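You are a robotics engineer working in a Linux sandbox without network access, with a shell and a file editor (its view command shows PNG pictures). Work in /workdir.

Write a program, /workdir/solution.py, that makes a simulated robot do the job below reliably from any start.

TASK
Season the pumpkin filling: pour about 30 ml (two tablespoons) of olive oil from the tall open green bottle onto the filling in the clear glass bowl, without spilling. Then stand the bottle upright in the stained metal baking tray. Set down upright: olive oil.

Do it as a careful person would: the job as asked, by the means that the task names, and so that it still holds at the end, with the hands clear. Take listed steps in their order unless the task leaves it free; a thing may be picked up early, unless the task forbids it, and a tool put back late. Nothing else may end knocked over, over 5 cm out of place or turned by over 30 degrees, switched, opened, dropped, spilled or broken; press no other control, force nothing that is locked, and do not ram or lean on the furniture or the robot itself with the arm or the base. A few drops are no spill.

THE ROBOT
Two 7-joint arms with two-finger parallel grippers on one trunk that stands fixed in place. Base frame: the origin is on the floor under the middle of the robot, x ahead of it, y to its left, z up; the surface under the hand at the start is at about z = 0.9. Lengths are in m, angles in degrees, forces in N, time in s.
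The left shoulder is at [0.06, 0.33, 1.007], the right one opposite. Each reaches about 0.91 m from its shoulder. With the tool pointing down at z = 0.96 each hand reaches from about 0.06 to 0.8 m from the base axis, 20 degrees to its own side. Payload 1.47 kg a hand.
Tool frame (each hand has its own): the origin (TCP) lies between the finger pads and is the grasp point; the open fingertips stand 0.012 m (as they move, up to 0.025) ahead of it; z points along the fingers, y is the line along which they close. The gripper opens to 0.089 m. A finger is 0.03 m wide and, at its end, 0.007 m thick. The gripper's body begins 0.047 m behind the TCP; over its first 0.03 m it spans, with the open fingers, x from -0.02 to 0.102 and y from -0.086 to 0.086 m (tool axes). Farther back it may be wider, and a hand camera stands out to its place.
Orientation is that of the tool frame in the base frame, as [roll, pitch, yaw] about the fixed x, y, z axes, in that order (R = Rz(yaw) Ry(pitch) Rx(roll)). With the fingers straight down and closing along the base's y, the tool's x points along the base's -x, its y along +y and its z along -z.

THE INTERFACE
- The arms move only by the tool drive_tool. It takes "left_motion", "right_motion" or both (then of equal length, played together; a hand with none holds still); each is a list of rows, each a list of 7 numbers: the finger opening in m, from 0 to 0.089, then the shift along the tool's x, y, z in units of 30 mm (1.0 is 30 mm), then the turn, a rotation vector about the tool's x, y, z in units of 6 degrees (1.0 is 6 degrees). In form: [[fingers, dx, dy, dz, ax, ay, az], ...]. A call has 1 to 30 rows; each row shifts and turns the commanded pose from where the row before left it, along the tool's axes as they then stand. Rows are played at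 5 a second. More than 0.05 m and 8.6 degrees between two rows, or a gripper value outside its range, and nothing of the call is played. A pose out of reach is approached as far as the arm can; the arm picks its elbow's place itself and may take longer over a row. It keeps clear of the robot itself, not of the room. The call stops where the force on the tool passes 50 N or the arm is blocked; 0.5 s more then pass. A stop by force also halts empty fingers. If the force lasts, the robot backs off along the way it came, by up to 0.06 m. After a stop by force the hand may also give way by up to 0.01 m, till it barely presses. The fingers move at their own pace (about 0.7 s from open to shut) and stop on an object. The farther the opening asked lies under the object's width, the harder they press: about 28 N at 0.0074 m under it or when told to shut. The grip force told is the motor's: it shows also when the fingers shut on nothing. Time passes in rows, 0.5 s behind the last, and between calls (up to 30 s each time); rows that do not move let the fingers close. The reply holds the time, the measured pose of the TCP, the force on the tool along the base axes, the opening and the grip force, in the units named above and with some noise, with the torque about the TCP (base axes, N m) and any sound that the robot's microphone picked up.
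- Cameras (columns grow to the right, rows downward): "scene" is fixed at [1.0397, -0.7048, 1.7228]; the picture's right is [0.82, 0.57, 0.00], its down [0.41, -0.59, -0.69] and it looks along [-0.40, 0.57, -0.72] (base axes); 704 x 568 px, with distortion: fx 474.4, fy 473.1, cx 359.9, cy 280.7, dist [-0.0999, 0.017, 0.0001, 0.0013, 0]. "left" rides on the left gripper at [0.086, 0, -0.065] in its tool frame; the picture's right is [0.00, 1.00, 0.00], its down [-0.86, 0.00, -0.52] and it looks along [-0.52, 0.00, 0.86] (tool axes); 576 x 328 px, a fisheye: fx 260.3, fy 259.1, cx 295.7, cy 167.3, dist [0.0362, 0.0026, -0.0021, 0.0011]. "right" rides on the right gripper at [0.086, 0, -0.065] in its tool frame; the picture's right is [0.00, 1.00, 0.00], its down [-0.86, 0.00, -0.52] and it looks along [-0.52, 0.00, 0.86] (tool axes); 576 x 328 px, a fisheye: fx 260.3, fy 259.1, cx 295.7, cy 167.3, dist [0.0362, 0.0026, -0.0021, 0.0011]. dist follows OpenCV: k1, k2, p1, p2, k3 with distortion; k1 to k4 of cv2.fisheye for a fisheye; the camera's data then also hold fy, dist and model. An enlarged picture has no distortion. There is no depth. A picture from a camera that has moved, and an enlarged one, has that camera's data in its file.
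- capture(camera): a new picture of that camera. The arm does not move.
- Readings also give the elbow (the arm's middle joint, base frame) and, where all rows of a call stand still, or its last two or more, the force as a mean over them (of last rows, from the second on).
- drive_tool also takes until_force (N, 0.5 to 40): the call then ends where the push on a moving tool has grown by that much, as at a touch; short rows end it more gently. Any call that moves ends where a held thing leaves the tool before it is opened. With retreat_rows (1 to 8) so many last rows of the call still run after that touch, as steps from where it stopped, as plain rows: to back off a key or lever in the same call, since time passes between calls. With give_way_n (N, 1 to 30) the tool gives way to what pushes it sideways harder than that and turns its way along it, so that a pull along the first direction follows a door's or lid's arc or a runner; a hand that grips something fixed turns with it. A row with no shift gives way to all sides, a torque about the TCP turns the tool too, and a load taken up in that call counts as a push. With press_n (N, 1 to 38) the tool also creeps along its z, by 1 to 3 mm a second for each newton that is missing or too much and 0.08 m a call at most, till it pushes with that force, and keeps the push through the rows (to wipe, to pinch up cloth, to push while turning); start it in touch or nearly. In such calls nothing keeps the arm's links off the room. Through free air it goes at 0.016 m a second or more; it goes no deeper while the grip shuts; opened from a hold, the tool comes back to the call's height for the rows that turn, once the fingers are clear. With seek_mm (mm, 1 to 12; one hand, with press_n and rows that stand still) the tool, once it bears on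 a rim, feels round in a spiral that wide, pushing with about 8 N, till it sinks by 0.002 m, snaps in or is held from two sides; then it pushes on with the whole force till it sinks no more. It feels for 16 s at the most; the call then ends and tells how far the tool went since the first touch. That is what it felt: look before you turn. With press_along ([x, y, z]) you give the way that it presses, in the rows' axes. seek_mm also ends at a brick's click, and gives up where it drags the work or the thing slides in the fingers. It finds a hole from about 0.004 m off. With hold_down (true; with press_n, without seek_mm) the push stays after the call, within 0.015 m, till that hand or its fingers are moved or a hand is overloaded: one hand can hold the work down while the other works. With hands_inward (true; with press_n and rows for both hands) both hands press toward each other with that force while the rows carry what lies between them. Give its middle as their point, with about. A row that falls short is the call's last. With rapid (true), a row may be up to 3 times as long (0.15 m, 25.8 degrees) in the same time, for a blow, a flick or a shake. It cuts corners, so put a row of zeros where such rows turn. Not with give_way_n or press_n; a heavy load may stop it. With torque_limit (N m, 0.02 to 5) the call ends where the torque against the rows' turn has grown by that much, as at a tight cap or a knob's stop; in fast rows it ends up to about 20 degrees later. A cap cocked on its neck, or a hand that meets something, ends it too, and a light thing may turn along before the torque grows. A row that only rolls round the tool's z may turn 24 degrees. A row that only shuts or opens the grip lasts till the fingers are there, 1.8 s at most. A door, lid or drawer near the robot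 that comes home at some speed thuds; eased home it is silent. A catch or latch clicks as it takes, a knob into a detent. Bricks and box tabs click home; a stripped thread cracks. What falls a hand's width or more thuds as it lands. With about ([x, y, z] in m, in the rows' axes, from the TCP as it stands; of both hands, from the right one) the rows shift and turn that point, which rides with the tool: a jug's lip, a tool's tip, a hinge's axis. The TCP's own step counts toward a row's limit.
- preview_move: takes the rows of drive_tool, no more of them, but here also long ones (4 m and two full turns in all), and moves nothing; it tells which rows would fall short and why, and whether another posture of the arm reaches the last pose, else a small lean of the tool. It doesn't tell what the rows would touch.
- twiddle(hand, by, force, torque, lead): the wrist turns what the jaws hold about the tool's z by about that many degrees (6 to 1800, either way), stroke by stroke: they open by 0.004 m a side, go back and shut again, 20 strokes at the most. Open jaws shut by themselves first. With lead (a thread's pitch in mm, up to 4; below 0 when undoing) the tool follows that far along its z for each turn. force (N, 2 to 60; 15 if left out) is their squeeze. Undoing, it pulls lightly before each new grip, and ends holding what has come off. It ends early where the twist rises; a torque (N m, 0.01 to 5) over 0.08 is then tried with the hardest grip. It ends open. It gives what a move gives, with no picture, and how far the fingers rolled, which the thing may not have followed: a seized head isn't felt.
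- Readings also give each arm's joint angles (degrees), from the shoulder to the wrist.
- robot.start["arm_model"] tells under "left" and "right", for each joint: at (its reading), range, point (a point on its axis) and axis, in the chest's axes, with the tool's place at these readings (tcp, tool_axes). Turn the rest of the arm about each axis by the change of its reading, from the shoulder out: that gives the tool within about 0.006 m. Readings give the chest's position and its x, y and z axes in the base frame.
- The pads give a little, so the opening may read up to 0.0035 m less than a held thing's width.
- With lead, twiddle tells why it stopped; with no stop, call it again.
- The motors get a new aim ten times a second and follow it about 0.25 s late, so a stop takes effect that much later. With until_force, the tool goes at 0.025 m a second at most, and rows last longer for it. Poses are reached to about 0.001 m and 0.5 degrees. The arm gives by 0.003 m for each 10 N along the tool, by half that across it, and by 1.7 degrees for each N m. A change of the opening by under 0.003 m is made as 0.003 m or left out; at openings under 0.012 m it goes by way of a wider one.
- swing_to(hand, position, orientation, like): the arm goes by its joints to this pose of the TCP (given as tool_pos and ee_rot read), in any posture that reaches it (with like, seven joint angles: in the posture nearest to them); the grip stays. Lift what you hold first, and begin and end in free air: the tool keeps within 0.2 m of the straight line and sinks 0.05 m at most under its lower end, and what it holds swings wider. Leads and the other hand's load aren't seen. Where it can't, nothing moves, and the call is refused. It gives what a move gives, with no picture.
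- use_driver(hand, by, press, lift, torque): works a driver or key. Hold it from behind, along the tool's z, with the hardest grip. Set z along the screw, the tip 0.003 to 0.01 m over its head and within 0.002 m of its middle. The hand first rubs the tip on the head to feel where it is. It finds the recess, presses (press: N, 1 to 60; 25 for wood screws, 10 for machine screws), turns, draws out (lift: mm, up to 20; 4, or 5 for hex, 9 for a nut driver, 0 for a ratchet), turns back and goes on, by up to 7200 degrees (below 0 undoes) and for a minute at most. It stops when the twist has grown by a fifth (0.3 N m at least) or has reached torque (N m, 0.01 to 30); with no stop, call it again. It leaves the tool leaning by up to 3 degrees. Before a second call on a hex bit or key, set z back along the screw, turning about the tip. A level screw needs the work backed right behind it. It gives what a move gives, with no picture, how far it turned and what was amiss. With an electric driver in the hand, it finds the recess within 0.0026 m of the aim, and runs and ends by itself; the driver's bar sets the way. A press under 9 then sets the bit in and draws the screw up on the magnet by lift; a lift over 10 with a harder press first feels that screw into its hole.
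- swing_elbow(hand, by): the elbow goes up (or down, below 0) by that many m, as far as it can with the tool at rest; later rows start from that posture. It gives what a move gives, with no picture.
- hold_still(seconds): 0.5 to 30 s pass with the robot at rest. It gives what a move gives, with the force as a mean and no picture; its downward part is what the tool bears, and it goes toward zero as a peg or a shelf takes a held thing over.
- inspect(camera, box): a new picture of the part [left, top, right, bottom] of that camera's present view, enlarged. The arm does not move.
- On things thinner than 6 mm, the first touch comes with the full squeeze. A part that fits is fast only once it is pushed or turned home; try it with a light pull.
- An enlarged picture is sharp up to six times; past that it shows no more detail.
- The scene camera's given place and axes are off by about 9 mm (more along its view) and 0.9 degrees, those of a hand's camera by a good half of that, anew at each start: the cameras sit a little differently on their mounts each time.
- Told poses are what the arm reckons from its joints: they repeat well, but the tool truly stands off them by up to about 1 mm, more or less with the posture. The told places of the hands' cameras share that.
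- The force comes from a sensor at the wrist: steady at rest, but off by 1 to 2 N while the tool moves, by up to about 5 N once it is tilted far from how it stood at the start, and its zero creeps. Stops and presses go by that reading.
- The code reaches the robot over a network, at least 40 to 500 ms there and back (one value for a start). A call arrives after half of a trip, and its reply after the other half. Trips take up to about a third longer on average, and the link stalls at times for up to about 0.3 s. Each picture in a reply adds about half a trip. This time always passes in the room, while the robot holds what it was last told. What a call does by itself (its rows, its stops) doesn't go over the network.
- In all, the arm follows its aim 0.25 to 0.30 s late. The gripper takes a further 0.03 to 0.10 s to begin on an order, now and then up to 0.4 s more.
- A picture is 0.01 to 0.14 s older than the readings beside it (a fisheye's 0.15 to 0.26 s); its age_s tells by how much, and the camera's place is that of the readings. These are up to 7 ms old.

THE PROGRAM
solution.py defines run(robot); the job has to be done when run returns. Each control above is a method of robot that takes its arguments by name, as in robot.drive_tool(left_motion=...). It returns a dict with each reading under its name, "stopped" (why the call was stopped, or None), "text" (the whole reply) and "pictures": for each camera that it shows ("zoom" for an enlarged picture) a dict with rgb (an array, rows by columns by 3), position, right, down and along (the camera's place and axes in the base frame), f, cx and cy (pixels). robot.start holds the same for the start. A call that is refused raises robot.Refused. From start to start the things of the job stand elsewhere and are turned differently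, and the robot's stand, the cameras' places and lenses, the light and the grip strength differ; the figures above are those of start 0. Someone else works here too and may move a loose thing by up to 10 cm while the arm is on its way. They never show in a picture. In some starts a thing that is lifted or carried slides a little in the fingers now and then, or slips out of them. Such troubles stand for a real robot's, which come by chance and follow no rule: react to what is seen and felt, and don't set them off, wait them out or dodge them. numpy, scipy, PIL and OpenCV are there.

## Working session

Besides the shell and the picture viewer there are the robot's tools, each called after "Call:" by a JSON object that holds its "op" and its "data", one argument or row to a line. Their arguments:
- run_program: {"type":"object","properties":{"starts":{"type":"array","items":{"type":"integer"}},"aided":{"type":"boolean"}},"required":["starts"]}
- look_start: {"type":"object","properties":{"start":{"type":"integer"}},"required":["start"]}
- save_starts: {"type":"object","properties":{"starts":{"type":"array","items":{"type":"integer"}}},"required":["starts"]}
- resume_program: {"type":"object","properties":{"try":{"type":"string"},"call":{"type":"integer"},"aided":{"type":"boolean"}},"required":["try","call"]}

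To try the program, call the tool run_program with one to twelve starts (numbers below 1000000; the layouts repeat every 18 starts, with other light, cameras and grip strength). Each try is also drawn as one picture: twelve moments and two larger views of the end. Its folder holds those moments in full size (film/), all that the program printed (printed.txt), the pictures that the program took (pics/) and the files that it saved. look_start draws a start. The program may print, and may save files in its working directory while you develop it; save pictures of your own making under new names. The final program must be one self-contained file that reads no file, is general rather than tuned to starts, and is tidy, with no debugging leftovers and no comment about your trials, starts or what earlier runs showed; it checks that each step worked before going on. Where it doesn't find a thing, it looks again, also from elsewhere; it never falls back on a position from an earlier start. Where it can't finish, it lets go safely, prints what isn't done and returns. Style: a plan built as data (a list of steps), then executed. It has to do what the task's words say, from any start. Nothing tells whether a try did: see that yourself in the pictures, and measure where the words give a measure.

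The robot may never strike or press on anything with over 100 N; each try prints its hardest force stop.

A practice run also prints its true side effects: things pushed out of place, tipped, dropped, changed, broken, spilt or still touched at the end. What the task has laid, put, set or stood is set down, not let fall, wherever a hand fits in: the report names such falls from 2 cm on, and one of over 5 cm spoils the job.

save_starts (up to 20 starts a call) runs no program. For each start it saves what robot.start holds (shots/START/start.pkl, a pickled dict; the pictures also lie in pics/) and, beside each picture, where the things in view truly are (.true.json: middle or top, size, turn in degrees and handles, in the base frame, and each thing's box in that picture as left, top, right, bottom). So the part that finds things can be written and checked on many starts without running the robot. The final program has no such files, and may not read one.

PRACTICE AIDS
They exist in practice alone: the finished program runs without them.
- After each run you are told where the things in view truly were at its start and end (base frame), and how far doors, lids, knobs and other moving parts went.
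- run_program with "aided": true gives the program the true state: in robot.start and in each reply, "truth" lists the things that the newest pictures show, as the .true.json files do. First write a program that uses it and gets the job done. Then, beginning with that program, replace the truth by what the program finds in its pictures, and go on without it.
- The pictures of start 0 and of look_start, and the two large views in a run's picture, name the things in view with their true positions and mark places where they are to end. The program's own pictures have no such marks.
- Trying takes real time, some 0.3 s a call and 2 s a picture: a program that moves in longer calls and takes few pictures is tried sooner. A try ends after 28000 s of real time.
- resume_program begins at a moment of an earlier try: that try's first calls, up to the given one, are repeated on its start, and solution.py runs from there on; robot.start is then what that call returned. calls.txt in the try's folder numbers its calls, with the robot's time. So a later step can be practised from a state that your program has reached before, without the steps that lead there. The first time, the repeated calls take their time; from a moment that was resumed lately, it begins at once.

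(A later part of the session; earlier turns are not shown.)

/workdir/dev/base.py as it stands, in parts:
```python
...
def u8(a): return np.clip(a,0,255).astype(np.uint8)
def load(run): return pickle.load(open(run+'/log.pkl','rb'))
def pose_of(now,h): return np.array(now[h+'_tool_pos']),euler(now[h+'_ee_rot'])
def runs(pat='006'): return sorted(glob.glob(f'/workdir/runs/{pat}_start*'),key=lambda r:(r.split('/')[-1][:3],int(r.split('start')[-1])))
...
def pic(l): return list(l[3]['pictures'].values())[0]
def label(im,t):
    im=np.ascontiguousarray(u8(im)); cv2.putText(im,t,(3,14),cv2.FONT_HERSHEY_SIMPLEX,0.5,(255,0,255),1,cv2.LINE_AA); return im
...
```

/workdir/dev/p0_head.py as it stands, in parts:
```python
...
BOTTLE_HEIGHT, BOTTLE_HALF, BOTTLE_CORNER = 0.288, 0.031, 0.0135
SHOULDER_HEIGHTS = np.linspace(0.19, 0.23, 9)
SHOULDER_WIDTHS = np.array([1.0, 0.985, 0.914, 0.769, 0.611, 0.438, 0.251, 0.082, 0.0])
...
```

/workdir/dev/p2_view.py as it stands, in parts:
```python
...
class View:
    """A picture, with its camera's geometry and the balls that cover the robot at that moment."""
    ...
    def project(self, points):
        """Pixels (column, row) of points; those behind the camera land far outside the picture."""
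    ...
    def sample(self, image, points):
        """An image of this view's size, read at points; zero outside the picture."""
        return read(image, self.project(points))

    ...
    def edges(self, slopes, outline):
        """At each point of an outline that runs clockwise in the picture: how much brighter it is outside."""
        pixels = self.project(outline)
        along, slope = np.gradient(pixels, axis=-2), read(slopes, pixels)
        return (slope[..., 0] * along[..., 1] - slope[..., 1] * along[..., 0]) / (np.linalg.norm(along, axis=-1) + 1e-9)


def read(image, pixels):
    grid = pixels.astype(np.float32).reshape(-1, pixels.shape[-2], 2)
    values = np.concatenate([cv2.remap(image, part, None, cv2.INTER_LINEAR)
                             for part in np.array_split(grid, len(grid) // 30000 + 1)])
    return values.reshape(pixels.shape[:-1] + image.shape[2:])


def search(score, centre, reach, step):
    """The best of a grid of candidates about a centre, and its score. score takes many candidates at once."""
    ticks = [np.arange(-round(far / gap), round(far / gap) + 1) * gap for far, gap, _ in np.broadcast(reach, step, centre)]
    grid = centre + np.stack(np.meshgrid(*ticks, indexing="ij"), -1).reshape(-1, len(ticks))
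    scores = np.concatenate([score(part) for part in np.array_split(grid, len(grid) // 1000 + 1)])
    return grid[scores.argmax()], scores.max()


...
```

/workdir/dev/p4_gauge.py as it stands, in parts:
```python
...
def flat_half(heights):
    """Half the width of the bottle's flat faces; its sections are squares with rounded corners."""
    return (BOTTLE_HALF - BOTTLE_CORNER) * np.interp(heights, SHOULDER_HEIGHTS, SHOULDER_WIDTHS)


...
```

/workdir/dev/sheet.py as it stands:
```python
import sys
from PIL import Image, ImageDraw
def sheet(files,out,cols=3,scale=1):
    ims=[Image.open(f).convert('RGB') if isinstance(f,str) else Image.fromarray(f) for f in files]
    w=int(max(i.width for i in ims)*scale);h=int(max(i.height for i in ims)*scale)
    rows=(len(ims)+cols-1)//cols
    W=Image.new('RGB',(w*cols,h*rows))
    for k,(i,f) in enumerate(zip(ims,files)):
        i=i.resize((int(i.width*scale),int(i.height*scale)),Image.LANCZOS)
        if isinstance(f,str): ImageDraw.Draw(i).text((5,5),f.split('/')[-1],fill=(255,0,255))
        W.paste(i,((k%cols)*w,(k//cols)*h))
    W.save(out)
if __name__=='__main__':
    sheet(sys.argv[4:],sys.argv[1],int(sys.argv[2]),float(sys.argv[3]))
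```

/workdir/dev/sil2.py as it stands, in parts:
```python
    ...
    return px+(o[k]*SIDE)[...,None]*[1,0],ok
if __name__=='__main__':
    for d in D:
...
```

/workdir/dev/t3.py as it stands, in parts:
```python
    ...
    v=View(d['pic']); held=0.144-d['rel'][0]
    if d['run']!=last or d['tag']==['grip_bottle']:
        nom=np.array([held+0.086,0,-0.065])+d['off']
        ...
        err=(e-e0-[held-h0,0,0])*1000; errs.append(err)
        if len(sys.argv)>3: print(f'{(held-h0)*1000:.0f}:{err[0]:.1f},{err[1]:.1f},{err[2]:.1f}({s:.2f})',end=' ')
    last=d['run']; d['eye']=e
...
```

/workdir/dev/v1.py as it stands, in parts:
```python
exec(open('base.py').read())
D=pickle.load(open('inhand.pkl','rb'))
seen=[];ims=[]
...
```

View /tmp/a.png

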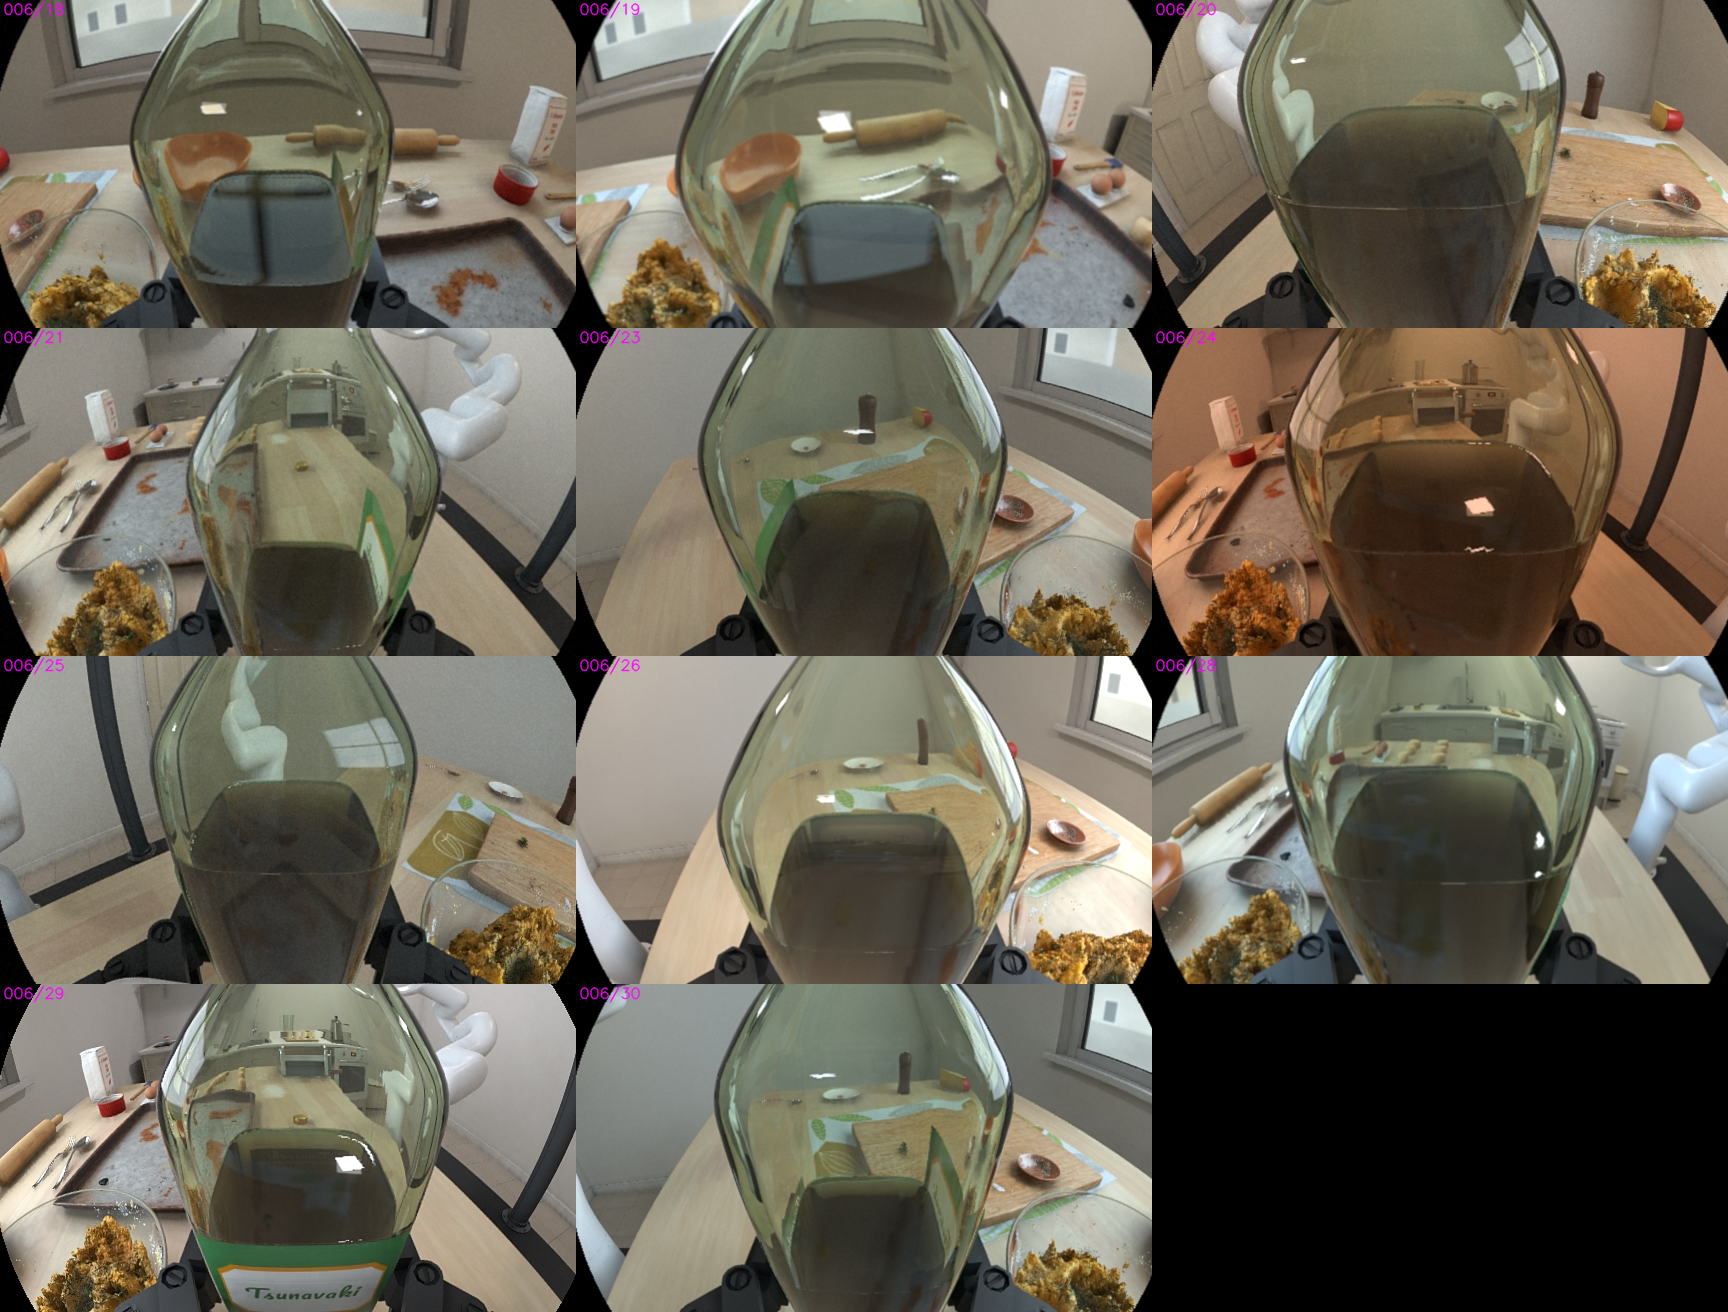

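```bash
cd /workdir/dev; cat > t4.py <<'E'
exec(open('base.py').read())
D=pickle.load(open('inhand.pkl','rb'))
O=dict(clip=0.08,neg=0.0,minw=0.3,prior=0.0,rim=0.0,lo=0.16,b1=2.0,b2=1.2,pen=0.0,side=0.0015)
for a in sys.argv[1:]:
    if '=' in a: k,v=a.split('='); O[k]=float(v)
def outline(eyes,lo):
    heights = np.stack([np.arange(lo, 0.26, 0.0015)] * 2)
    heights[1] = heights[1, ::-1]
    side, flat = np.array([[-1.0], [1.0]]), flat_half(heights)
    eye_up, eye_side, eye_ahead = eyes.T[:, :, None, None]
    aside, ahead = side * flat - eye_side, -flat - eye_ahead
    taper = 1.35 * (flat_half(heights + 0.001) - flat_half(heights - 0.001)) / 0.002
    bearing = np.arctan2(aside, ahead) + side * np.arcsin((BOTTLE_CORNER + taper * (eye_up - heights)) / np.hypot(aside, ahead))
    return np.stack([heights - eye_up, aside + side * BOTTLE_CORNER * np.cos(bearing), ahead - side * BOTTLE_CORNER * np.sin(bearing)], -1)
def fit(view,axes,guess,reach,prior,sig):
    eye=guess
    for blur, span, step in ((O['b1'], reach, (0.001, 0.0005, 0.0005)), (O['b2'], 0.001, 0.0002)):
        slopes = view.slopes(blur)
        def score(eyes):
            o=outline(eyes,O['lo']); P=view.eye+o@axes.T
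            px=view.project(P); al=np.gradient(px,axis=-2); n=np.linalg.norm(al,axis=-1)
            w=(px[...,1]>2)*(px[...,1]<265)*np.minimum(n,8)*(n<50)
            e=np.tanh(view.edges(slopes,P)/O['clip']); e=np.maximum(e,-O['neg']*e) if O['neg'] else e
            if O['rim']:
                nn=np.stack([al[...,1],-al[...,0]],-1)/(n[...,None]+1e-9)
                s2=read(slopes,px-nn*5); e=e-O['rim']*np.tanh((s2*nn).sum(-1)/O['clip'])
            sides=(e*w).sum(2)/w.sum(2)
            return sides.mean(1)*(1-O['minw'])+sides.min(1)*O['minw']-O['prior']*(((eyes-prior)/sig)**2).sum(1)
        eye,s=search(score,eye,span,step)
    return eye,s
last=None; errs=[]; first=[]; V='v' in sys.argv
for d in D:
    v=View(d['pic']); held=0.144-d['rel'][0]
    if d['run']!=last or d['tag']==['grip_bottle']:
        nom=np.array([held+0.086,0,-0.065])+d['off']
        e,s=fit(v,d['pose'][1],nom,(0.004,0.004,0.006),nom,np.array([.0015,.0015,.002])); e0,h0,ec=e,held,e; first.append(e-nom)
        if V: print('\n',d['run'],((e-nom)*1000).round(1),round(s,2),end=' | ')
    else:
        e,s=fit(v,d['pose'][1],np.r_[e0[0]+0.025,e0[1:]],(0.03,O['side'],O['side']),e0,np.array([1,.001,.001]))
        err=(e-e0-[held-h0,0,0])*1000; errs.append(err)
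        if V: print(f'{(held-h0)*1000:.0f}:{err[0]:.1f},{err[1]:.1f},{err[2]:.1f}({s:.2f})',end=' ')
    last=d['run']; d['eye']=e
E=np.abs(errs); print('\n',sys.argv[1:],'med',np.median(E,0).round(2),'p90',np.percentile(E,90,axis=0).round(2),'max',E.max(0).round(2),'n>1',(E[:,0]>1).sum(),'first',(np.mean(first,0)*1000).round(1),(np.std(first,0)*1000).round(1))
E
for a in "" "neg=0.6" "rim=0.5" "neg=0.6 prior=0.01" "rim=0.5 prior=0.01" "neg=0.8 prior=0.01 clip=0.12" "prior=0.01 clip=0.15" "neg=0.6 prior=0.01 b1=1.4"; do echo "python t4.py $a"; done | xargs -P2 -I{} sh -c "{}" | grep med
```

```text
 [] med [0.25 0.2  0.2 ] p90 [1.07 0.8  0.77] max [3.9 1.9 2.5] n>1 9 first [-0.9  0.3 -1.7] [1.  1.1 1.7]
 ['neg=0.6'] med [0.35 0.2  0.2 ] p90 [0.8  0.5  0.67] max [1.7 1.5 1.5] n>1 4 first [-0.8  0.1 -1.2] [1.  1.1 1.2]
 ['neg=0.6', 'prior=0.01'] med [0.3 0.2 0.2] p90 [0.87 0.5  0.57] max [1.7 1.5 1.5] n>1 4 first [-0.7  0.1 -1.2] [1.  1.1 1.2]
 ['rim=0.5'] med [0.3 0.2 0.1] p90 [1.04 0.5  0.5 ] max [3.6 1.2 1.7] n>1 8 first [-0.8  0.2 -1.4] [1.1 1.2 1.4]
 ['rim=0.5', 'prior=0.01'] med [0.3 0.2 0.1] p90 [0.84 0.5  0.4 ] max [2.3 1.  1.3] n>1 7 first [-0.8  0.2 -1.4] [1.1 1.2 1.4]
 ['neg=0.8', 'prior=0.01', 'clip=0.12'] med [0.3 0.2 0.1] p90 [0.8  0.64 0.37] max [1.7 0.8 0.9] n>1 5 first [-0.7  0.1 -1.1] [0.7 1.1 1. ]
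 ['prior=0.01', 'clip=0.15'] med [0.2 0.2 0.1] p90 [0.87 1.   0.5 ] max [3.1 1.7 2.5] n>1 6 first [-0.8  0.3 -1.6] [1.1 1.  1.5]
 ['neg=0.6', 'prior=0.01', 'b1=1.4'] med [0.3 0.2 0.1] p90 [0.7  0.5  0.47] max [1.7 0.7 1.2] n>1 4 first [-0.8  0.  -1.1] [0.9 1.1 1.1]
```

```bash
cd /workdir/dev; python t4.py neg=0.7 prior=0.01 b1=1.4 clip=0.1 v; for a in "neg=0.7 prior=0.01 b1=1.4 clip=0.1 b2=0.9" "neg=0.7 prior=0.01 b1=1.4 clip=0.1 minw=0" "neg=0.7 prior=0.01 b1=1.4 clip=0.1 rim=0.25" "neg=0.7 prior=0.01 b1=1.4 clip=0.1 lo=0.175"; do echo "python t4.py $a"; done | xargs -P2 -I{} sh -c "{}" | grep med
```

```text
 003/4 [-0.4 -1.2 -1.9] 0.71 | 24:1.7,0.2,0.9(0.63) 29:1.7,0.5,1.2(0.74) 
 005/58 [-1.   0.8 -0.4] 0.88 | -0:0.3,0.0,0.2(0.86) -0:0.1,0.2,0.0(0.87) -1:0.5,0.2,0.0(0.87) -0:0.2,0.2,0.0(0.87) -0:0.1,0.2,0.0(0.87) -1:0.3,0.2,0.0(0.87) -1:0.4,0.2,0.0(0.83) -0:0.1,0.2,0.0(0.87) -0:0.4,0.0,0.2(0.85) -0:0.1,0.2,0.0(0.87) -1:0.4,0.2,0.0(0.87) -0:0.3,0.0,0.0(0.87) 0:-0.1,0.3,0.1(0.87) -0:0.4,0.2,0.2(0.87) 0:-0.3,0.2,0.0(0.87) 
 006/18 [ 0.8 -0.7 -1.7] 0.65 | -0:0.2,-0.2,0.3(0.66) 0:0.2,0.0,0.0(0.85) 0:0.2,0.2,0.1(0.84) 1:-0.2,0.2,-0.1(0.85) 1:-0.2,0.2,-0.1(0.85) 
 006/19 [-2.2  0.   0. ] 0.76 | 0:-0.3,0.0,0.0(0.77) 7:-0.2,0.3,-0.7(0.76) 6:0.7,0.5,-0.5(0.75) 6:0.7,0.5,-0.3(0.76) 6:0.1,0.5,-0.5(0.75) 
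 006/20 [-0.8  0.8  0. ] 0.8 | 42:1.2,0.2,0.8(0.71) 
 006/20 [-0.8  0.8  0. ] 0.8 | 45:1.2,-0.2,0.4(0.72) 
 006/20 [-1.   0.8 -0.3] 0.79 | -0:0.1,-0.2,-0.2(0.81) -0:0.3,-0.2,0.0(0.85) 4:-0.1,0.1,-0.1(0.78) 7:0.6,0.3,-0.1(0.78) 19:0.4,0.3,0.1(0.82) 
 006/21 [ 0.4  1.2 -1.1] 0.85 | 1:-0.5,0.2,-0.2(0.85) -0:0.6,0.2,0.2(0.83) 6:0.3,0.0,0.2(0.80) 10:0.3,0.3,0.0(0.75) 10:0.5,0.3,0.2(0.75) 
 006/23 [-1.   1.3 -2. ] 0.81 | -0:0.2,0.0,0.0(0.82) 0:0.2,0.0,0.2(0.81) 0:-0.1,0.2,0.2(0.81) -0:-0.1,0.2,0.0(0.81) 0:-0.1,0.0,0.0(0.81) 
 006/24 [-0.2 -1.8  0. ] 0.84 | 0:-0.1,0.0,0.0(0.84) 0:-0.5,-0.2,-0.4(0.77) 0:-0.7,-0.2,-0.3(0.73) -0:0.8,-0.2,-0.2(0.71) -0:0.2,-0.2,-0.2(0.73) 
 006/25 [-0.4  0.  -3.1] 0.86 | 1:-0.5,0.0,0.0(0.85) 0:-0.2,0.2,0.0(0.92) 1:-0.6,0.3,0.0(0.91) 0:-0.2,0.3,0.0(0.91) 0:-0.1,0.3,0.0(0.91) 
 006/26 [-0.6 -1.3 -2.8] 0.71 | -0:-0.2,0.0,0.0(0.70) 12:0.4,0.0,-0.2(0.82) 12:0.6,0.0,-0.1(0.80) 15:0.7,0.0,-0.3(0.77) 19:-0.1,-0.2,-0.7(0.77) 
 006/28 [-1.4 -1.5 -1.2] 0.75 | -0:-0.0,0.0,-0.2(0.75) 0:-0.2,0.2,0.0(0.81) -0:0.1,0.2,0.0(0.80) -0:0.5,0.2,0.0(0.79) 1:-0.6,0.0,0.2(0.78) 
 006/29 [-0.4  1.8 -0.5] 0.82 | -0:0.5,-0.5,-0.1(0.88) 1:0.1,-0.3,-0.1(0.82) 1:-0.3,-0.5,-0.1(0.79) 1:-0.1,-0.5,-0.1(0.79) 0:0.2,-0.5,-0.1(0.79) 
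 006/30 [-2.2 -0.2 -2. ] 0.81 | 0:-0.4,-0.8,-0.3(0.85) -0:-0.2,-0.7,-0.4(0.84) -0:0.0,-0.8,-0.2(0.84) -0:0.4,-0.8,0.0(0.83) 0:0.2,-0.8,0.0(0.84) 
 ['neg=0.7', 'prior=0.01', 'b1=1.4', 'clip=0.1', 'v'] med [0.3 0.2 0.1] p90 [0.7 0.5 0.4] max [1.7 0.8 1.2] n>1 4 first [-0.7  0.1 -1.1] [0.8 1.1 1. ]
 ['neg=0.7', 'prior=0.01', 'b1=1.4', 'clip=0.1', 'minw=0'] med [0.25 0.2  0.15] p90 [0.67 0.5  0.47] max [1.7 0.8 1.2] n>1 4 first [-0.7  0.1 -1.1] [0.8 1.1 1. ]
 ['neg=0.7', 'prior=0.01', 'b1=1.4', 'clip=0.1', 'b2=0.9'] med [0.3 0.2 0.1] p90 [0.7 0.5 0.3] max [1.5 0.7 0.9] n>1 4 first [-0.8  0.  -1.2] [0.9 1.1 1.1]
 ['neg=0.7', 'prior=0.01', 'b1=1.4', 'clip=0.1', 'lo=0.175'] med [0.3 0.2 0.2] p90 [0.7  0.5  0.37] max [1.5 0.8 1. ] n>1 5 first [-0.8  0.1 -1.2] [0.8 1.1 1. ]
 ['neg=0.7', 'prior=0.01', 'b1=1.4', 'clip=0.1', 'rim=0.25'] med [0.3  0.2  0.15] p90 [0.7 0.5 0.3] max [1.5 1.  0.7] n>1 3 first [-0.8  0.1 -1.1] [0.9 1.1 1. ]
```

```bash
cd /workdir/dev; cat > p4_gauge.py <<'E'


# ---------------------------------------------------------------- the bottle in the hand

def flat_half(heights):
    """Half the width of the bottle's flat faces; its sections are squares with rounded corners."""
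    return (BOTTLE_HALF - BOTTLE_CORNER) * np.interp(heights, SHOULDER_HEIGHTS, SHOULDER_WIDTHS)


def shoulder_outline(eyes):
    """The bottle's left and right edge, as offsets (tool axes) from eyes that are given from its bottom's middle."""
    upward = np.arange(0.16, 0.26, 0.0015)
    heights, side = np.stack([upward, upward[::-1]]), np.array([[-1.0], [1.0]])
    eye_up, eye_side, eye_ahead = eyes.T[:, :, None, None]
    aside, ahead = side * flat_half(heights) - eye_side, -flat_half(heights) - eye_ahead
    taper = 1.35 * (flat_half(heights + 0.001) - flat_half(heights - 0.001)) / 0.002
    graze = np.arcsin((BOTTLE_CORNER + taper * (eye_up - heights)) / np.hypot(aside, ahead))
    bearing = np.arctan2(aside, ahead) + side * graze
    return np.stack([heights - eye_up, aside + side * BOTTLE_CORNER * np.cos(bearing),
                     ahead - side * BOTTLE_CORNER * np.sin(bearing)], -1)


def fit_shoulder(view, axes, expected, doubt):
    """Where the camera is, seen from the held bottle, and how well the bottle's outline shows there (0 to 1)."""
    eye, doubt = expected, np.array(doubt)
    for blur, reach, step in ((1.4, 2.5 * doubt, (0.001, 0.0005, 0.0005)), (1.0, 0.0008, (0.0001, 0.0002, 0.0002))):
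        slopes = view.slopes(blur)

        def score(eyes):
            outlines = view.eye + shoulder_outline(eyes) @ axes.T
            rows = view.project(outlines)[..., 1]
            weights = (rows > 2) * (rows < 0.8 * view.size[1]) * np.minimum(np.abs(np.gradient(rows, axis=2)), 8)
            edges = np.tanh(view.edges(slopes, outlines) / 0.1)
            shown = (np.maximum(edges, -0.7 * edges) * weights).sum((1, 2)) / weights.sum((1, 2))
            return shown - 0.01 * (((eyes - expected) / doubt) ** 2).sum(1)

        eye, sharpness = search(score, eye, reach, step)
    return eye, sharpness
E
cat > t3.py <<'E'
exec(open('base.py').read())
D=pickle.load(open('inhand.pkl','rb'))
last=None; errs=[]; t0=time.time(); S=[]
for d in D:
    v=View(d['pic']); held=0.144-d['rel'][0]
    if d['run']!=last or d['tag']==['grip_bottle']:
        nom=np.array([held+0.086,0,-0.065])+d['off']
        e,s=fit_shoulder(v,d['pose'][1],nom,(0.0015,0.0015,0.0025)); e0,h0=e,held
    else:
        e,s=fit_shoulder(v,d['pose'][1],e0+[0.01,0,0],(0.018,0.0007,0.0007))
        errs.append((e-e0-[held-h0,0,0])*1000)
    last=d['run']; d['eye']=e; S.append(s)
print(np.abs(errs).mean(0).round(2),np.abs(errs).max(0).round(2),min(S),(time.time()-t0)/len(D))
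pickle.dump(D,open('inhand2.pkl','wb'))
S=[]
for r in runs('006'):
    for l in load(r):
        if l[0]=='capture' and l[2]['camera']!='scene' and l[4][l[2]['camera']+'_finger_gap']>0.085 and len(S)<200 and l[1] in (['line_up'],['carry_to_bowl']):
            S.append(fit_shoulder(View(pic(l)),pose_of(l[4],l[2]['camera'])[1],np.array([0.221,0,-0.065]),(0.018,0.0007,0.0007))[1])
print('empty',np.round(np.percentile(S,[0,50,90,100]),2))
E
python t3.py
cat > v2.py <<'E'
exec(open('base.py').read())
D=pickle.load(open('inhand2.pkl','rb'))
out=[]
for d in D:
    if d['tag']!=['pour2']: continue
    v=View(d['pic']); R=d['pose'][1]
    h=np.arange(0.205,0.115,-0.00025); y=np.arange(-0.036,0.036,0.0005)
    P=np.stack(np.broadcast_arrays(h[:,None],y[None],0.0275),-1)
    im=v.sample(v.rgb,v.eye+(P-d['eye'])@R.T); im=255*(im/np.percentile(im,90)).clip(0,1)**0.8
    out.append(label(im,d['run'][4:]))
sheet(out,'/tmp/a.png',12,1)
E
python v2.py
```

```text
[0.36 0.23 0.14] [1.3 0.7 0.8] 0.6319618822778501 0.26144515262560897
empty [0.14 0.22 0.34 0.49]/workdir/dev/p4_gauge.py:17: RuntimeWarning: invalid value encountered in arcsin
  graze = np.arcsin((BOTTLE_CORNER + taper * (eye_up - heights)) / np.hypot(aside, ahead))
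```

View /tmp/a.png

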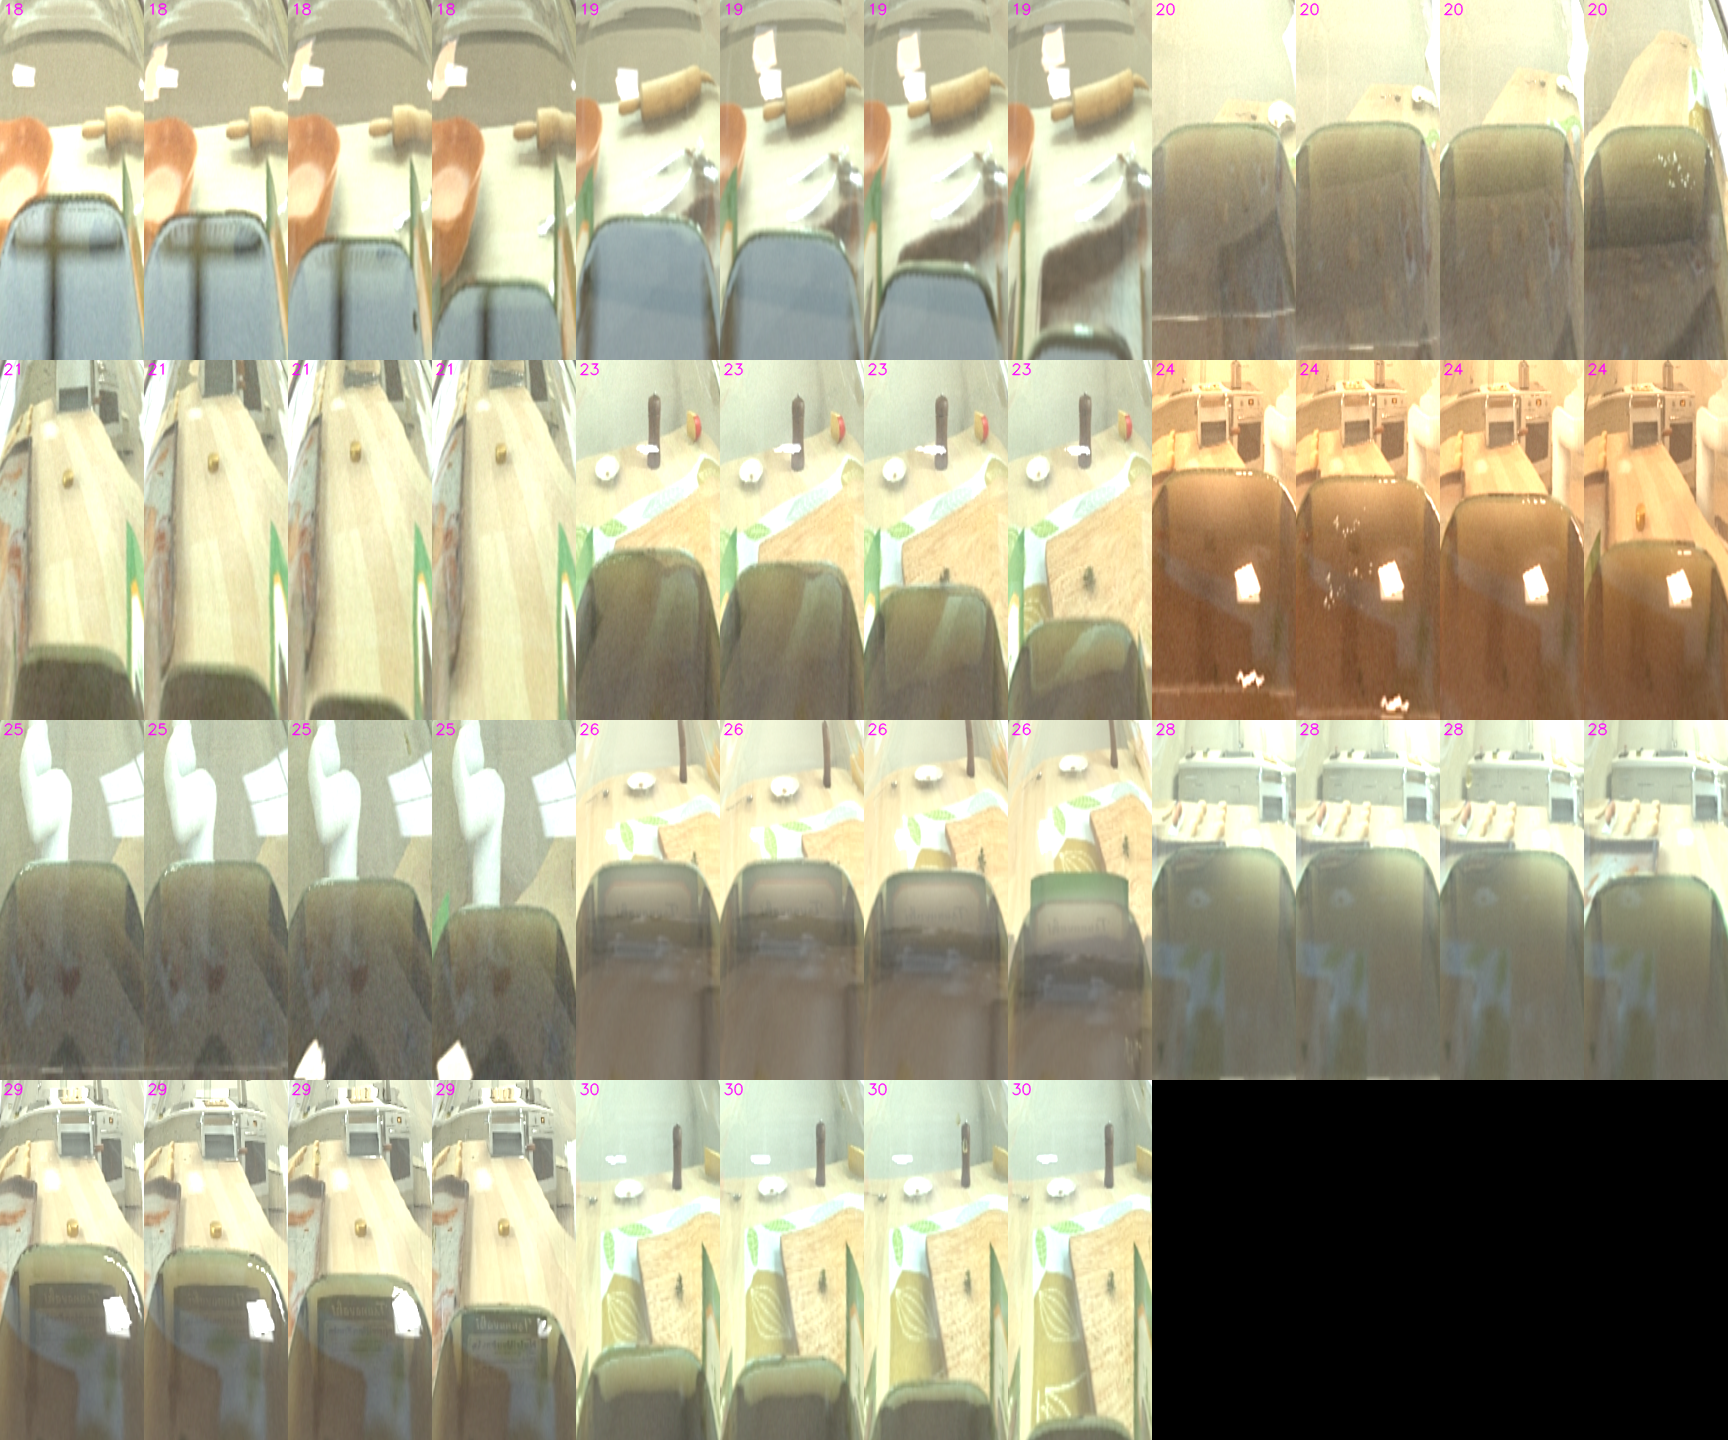

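```bash
cd /workdir/dev; cat > v3.py <<'E'
exec(open('base.py').read())
D=pickle.load(open('inhand2.pkl','rb'))
out=[]
for d in D:
    if d['tag']!=['pour2']: continue
    v=View(d['pic']); R=d['pose'][1]
    h=np.arange(0.19,0.14,-0.00025); y=np.arange(-0.0175,0.0175,0.00025)
    P=np.stack(np.broadcast_arrays(h[:,None],y[None],-0.029),-1)
    im=v.sample(v.rgb,v.eye+(P-d['eye'])@R.T); im=255*(im/np.percentile(im,70)/1.6).clip(0,1)**0.9
    im[::40,:10]=(255,0,0)
    out.append(label(im,d['run'][4:]+' %.0f'%(d['eye'][0]*1000)))
sheet(out,'/tmp/a.png',12,1)
E
python v3.py
```

```text
(no output)
```

View /tmp/a.png

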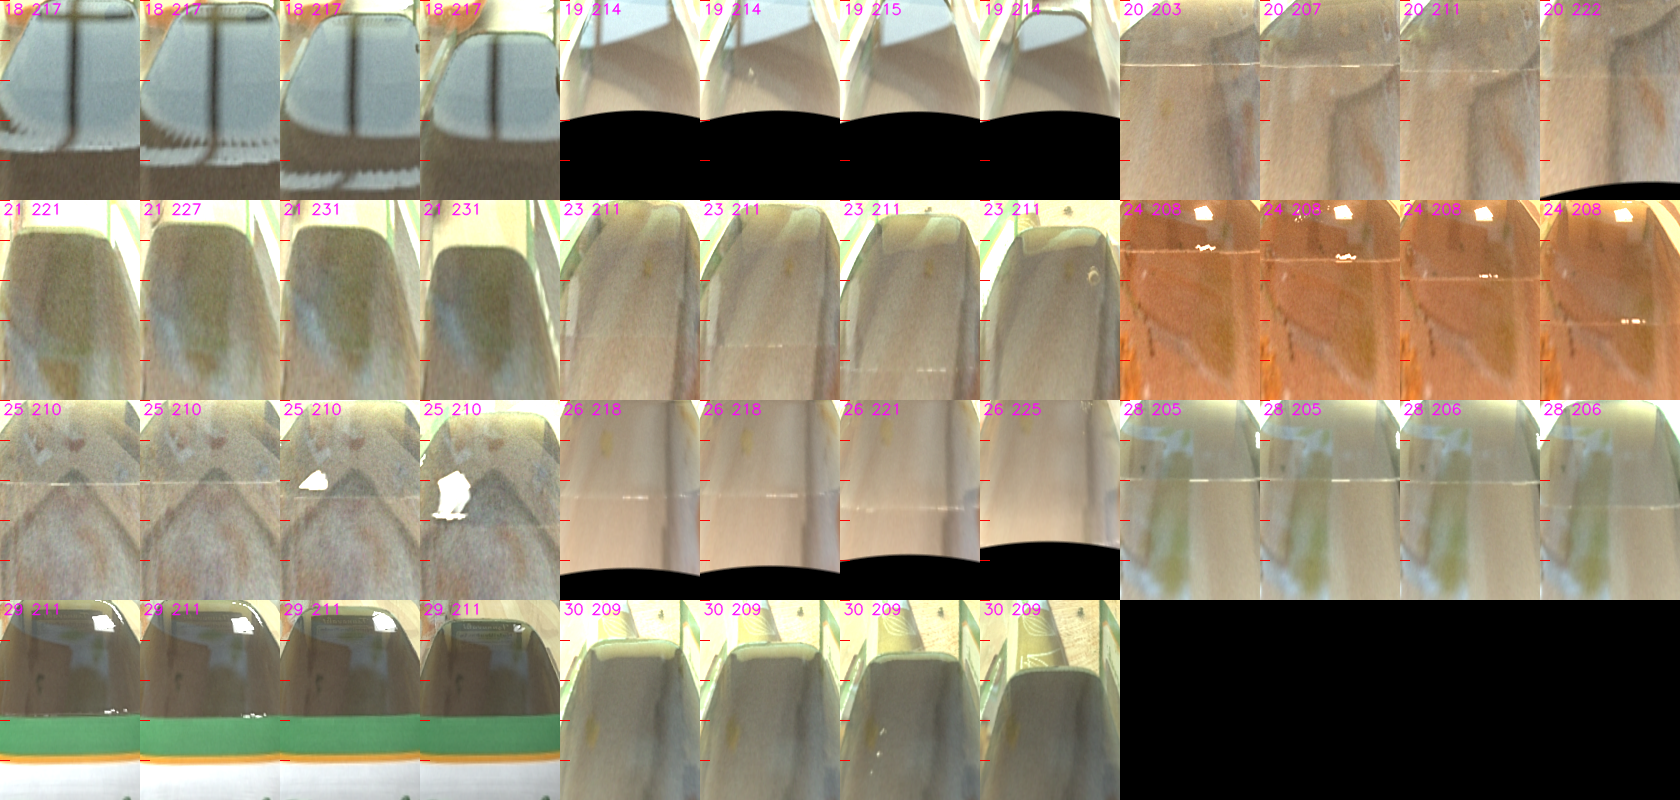

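```bash
cd /workdir/dev; cat > t5.py <<'E'
exec(open('base.py').read())
D=[d for d in pickle.load(open('inhand2.pkl','rb')) if d['eye'][0]<0.235]
O=dict(w=0.0275,r=0.011,far=0.0275,clip=0.1,neg=0.0,blur=1.2,back=0.0,wide=0.0)
for a in sys.argv[1:]:
    if '=' in a: k,v=a.split('='); O[k]=float(v)
def rim(levels,w,r,far):
    a=np.radians(np.arange(0,91,10.))
    side=np.c_[np.full(12,w),np.linspace(O['back'],far-r,13)[:-1]]
    arc=np.c_[w-r+r*np.cos(a),far-r+r*np.sin(a)]
    top=np.c_[np.linspace(w-r,0,12)[1:-1],np.full(10,far)]
    right=np.vstack([side,arc,top]); o=np.vstack([right*[-1,1],right[::-1]])
    return np.concatenate([np.broadcast_to(levels[:,None,None],(len(levels),len(o),1)),np.broadcast_to(o,(len(levels),)+o.shape)],-1)
LV=np.arange(0.105,0.2,0.00025)
def curve(d,w,r,far,LV=LV):
    v=d['v']; best=[]
    for dy in (-0.001,-0.0005,0,0.0005,0.001):
        e=np.tanh(v.edges(d['S'],v.eye+(rim(LV,w,r,far)+[0,dy,0]-d['eye'])@d['pose'][1].T)/O['clip'])
        if O['neg']: e=np.maximum(e,-O['neg']*e)
        best.append(e.mean(1))
    return np.max(best,0)
for d in D: d['v']=View(d['pic']); d['S']=d['v'].slopes(O['blur'])
if __name__=='__main__':
  if 'tune' in sys.argv:
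    for w in (0.026,0.027,0.028,0.029,0.03):
        print(w,[round(float(np.mean([curve(d,w,r,0.0275,LV[::2]).max() for d in D[::2]])),2) for r in (0.007,0.009,0.011,0.013,0.015,0.017)])
  else:
    last=None; out=[]; M=[]
    for d in D:
        c=curve(d,O['w'],O['r'],O['far']); k=c.argmax(); second=c[np.abs(LV-LV[k])>0.003].max(); M.append(c[k]-second)
        if d['run']!=last: print('\n',d['run'],end=' ')
        last=d['run']; print(f'{LV[k]*1000:.1f}({c[k]:.2f}/{second:.2f})',end=' ')
        if d['tag']==['pour2']:
            v=d['v']; px=v.project(v.eye+(rim(LV[k:k+1],O['w'],O['r'],O['far'])[0]-d['eye'])@d['pose'][1].T)
            im=u8(255*(v.rgb/np.percentile(v.rgb,95))**0.8)
            for p in px[::2]: im[int(round(p[1])),int(round(p[0]))]=(255,0,0)
            c0=px.mean(0).astype(int); out.append(im[c0[1]-50:c0[1]+50,c0[0]-105:c0[0]+105])
    print('\nmargin',np.percentile(M,[0,5,25,50]).round(2))
    sheet(out,'/tmp/a.png',8,1)
E
python t5.py tune
```

```text
0.026 [0.59, 0.64, 0.68, 0.69, 0.69, 0.67]
0.027 [0.58, 0.62, 0.65, 0.67, 0.67, 0.66]
0.028 [0.53, 0.55, 0.57, 0.58, 0.59, 0.58]
0.029 [0.5, 0.5, 0.51, 0.52, 0.53, 0.53]
0.03 [0.48, 0.48, 0.48, 0.5, 0.51, 0.51]
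```

```bash
cd /workdir/dev; sed -i 's/for w in (0.026,0.027,0.028,0.029,0.03)/for w in (0.0245,0.025,0.0255,0.026,0.0265)/' t5.py; python t5.py tune; python t5.py w=0.026 r=0.013
```

```text
0.0245 [0.53, 0.55, 0.56, 0.56, 0.55, 0.54]
0.025 [0.55, 0.58, 0.6, 0.6, 0.59, 0.58]
0.0255 [0.57, 0.61, 0.64, 0.65, 0.64, 0.63]
0.026 [0.59, 0.64, 0.68, 0.69, 0.69, 0.67]
0.0265 [0.6, 0.65, 0.68, 0.7, 0.7, 0.68]

 003/4 156.8(0.82/0.27) 
 005/58 148.8(0.73/0.35) 148.5(0.74/0.34) 148.5(0.73/0.35) 148.3(0.73/0.34) 148.3(0.71/0.33) 148.0(0.72/0.34) 148.3(0.71/0.34) 148.3(0.71/0.35) 148.5(0.73/0.34) 148.5(0.72/0.35) 143.8(0.70/0.42) 142.5(0.71/0.42) 135.8(0.58/0.54) 125.3(0.64/0.45) 114.0(0.75/0.39) 105.0(0.53/0.27) 
 006/18 155.5(0.66/0.39) 156.0(0.75/0.38) 157.0(0.49/0.45) 153.0(0.52/0.40) 146.8(0.54/0.40) 135.0(0.52/0.39) 
 006/19 150.5(0.66/0.34) 150.5(0.57/0.32) 151.3(0.60/0.42) 147.5(0.56/0.34) 138.3(0.66/0.38) 122.0(0.66/0.32) 
 006/20 174.3(0.77/0.20) 174.3(0.77/0.21) 174.5(0.77/0.21) 174.3(0.83/0.23) 174.5(0.72/0.25) 174.8(0.80/0.23) 174.3(0.77/0.21) 173.8(0.77/0.32) 
 006/21 133.8(0.69/0.60) 130.0(0.61/0.59) 134.0(0.76/0.65) 128.5(0.83/0.50) 121.0(0.83/0.49) 109.5(0.90/0.62) 
 006/23 158.0(0.69/0.31) 158.0(0.74/0.37) 158.0(0.83/0.36) 155.0(0.80/0.29) 148.5(0.66/0.51) 140.8(0.62/0.36) 
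 006/24 196.8(0.50/0.37) 195.3(0.39/0.31) 178.3(0.77/0.45) 176.5(0.82/0.45) 171.8(0.84/0.44) 160.0(0.66/0.41) 
 006/25 169.3(0.75/0.22) 169.0(0.76/0.22) 169.8(0.72/0.23) 170.0(0.70/0.19) 165.3(0.59/0.22) 159.0(0.61/0.29) 
 006/26 198.3(0.29/0.26) 169.5(0.60/0.20) 170.0(0.67/0.28) 170.3(0.72/0.32) 167.8(0.68/0.38) 167.0(0.51/0.31) 
 006/28 173.8(0.73/0.37) 174.0(0.58/0.36) 174.0(0.76/0.44) 174.0(0.74/0.44) 172.8(0.67/0.42) 166.5(0.82/0.38) 
 006/29 163.5(0.84/0.31) 163.5(0.86/0.32) 164.5(0.81/0.46) 163.0(0.78/0.48) 157.3(0.76/0.46) 148.8(0.68/0.44) 
 006/30 139.3(0.77/0.34) 139.5(0.76/0.37) 139.0(0.69/0.35) 135.5(0.55/0.39) 130.3(0.57/0.48) 118.8(0.67/0.51) 
margin [0.02 0.08 0.25 0.34]
```

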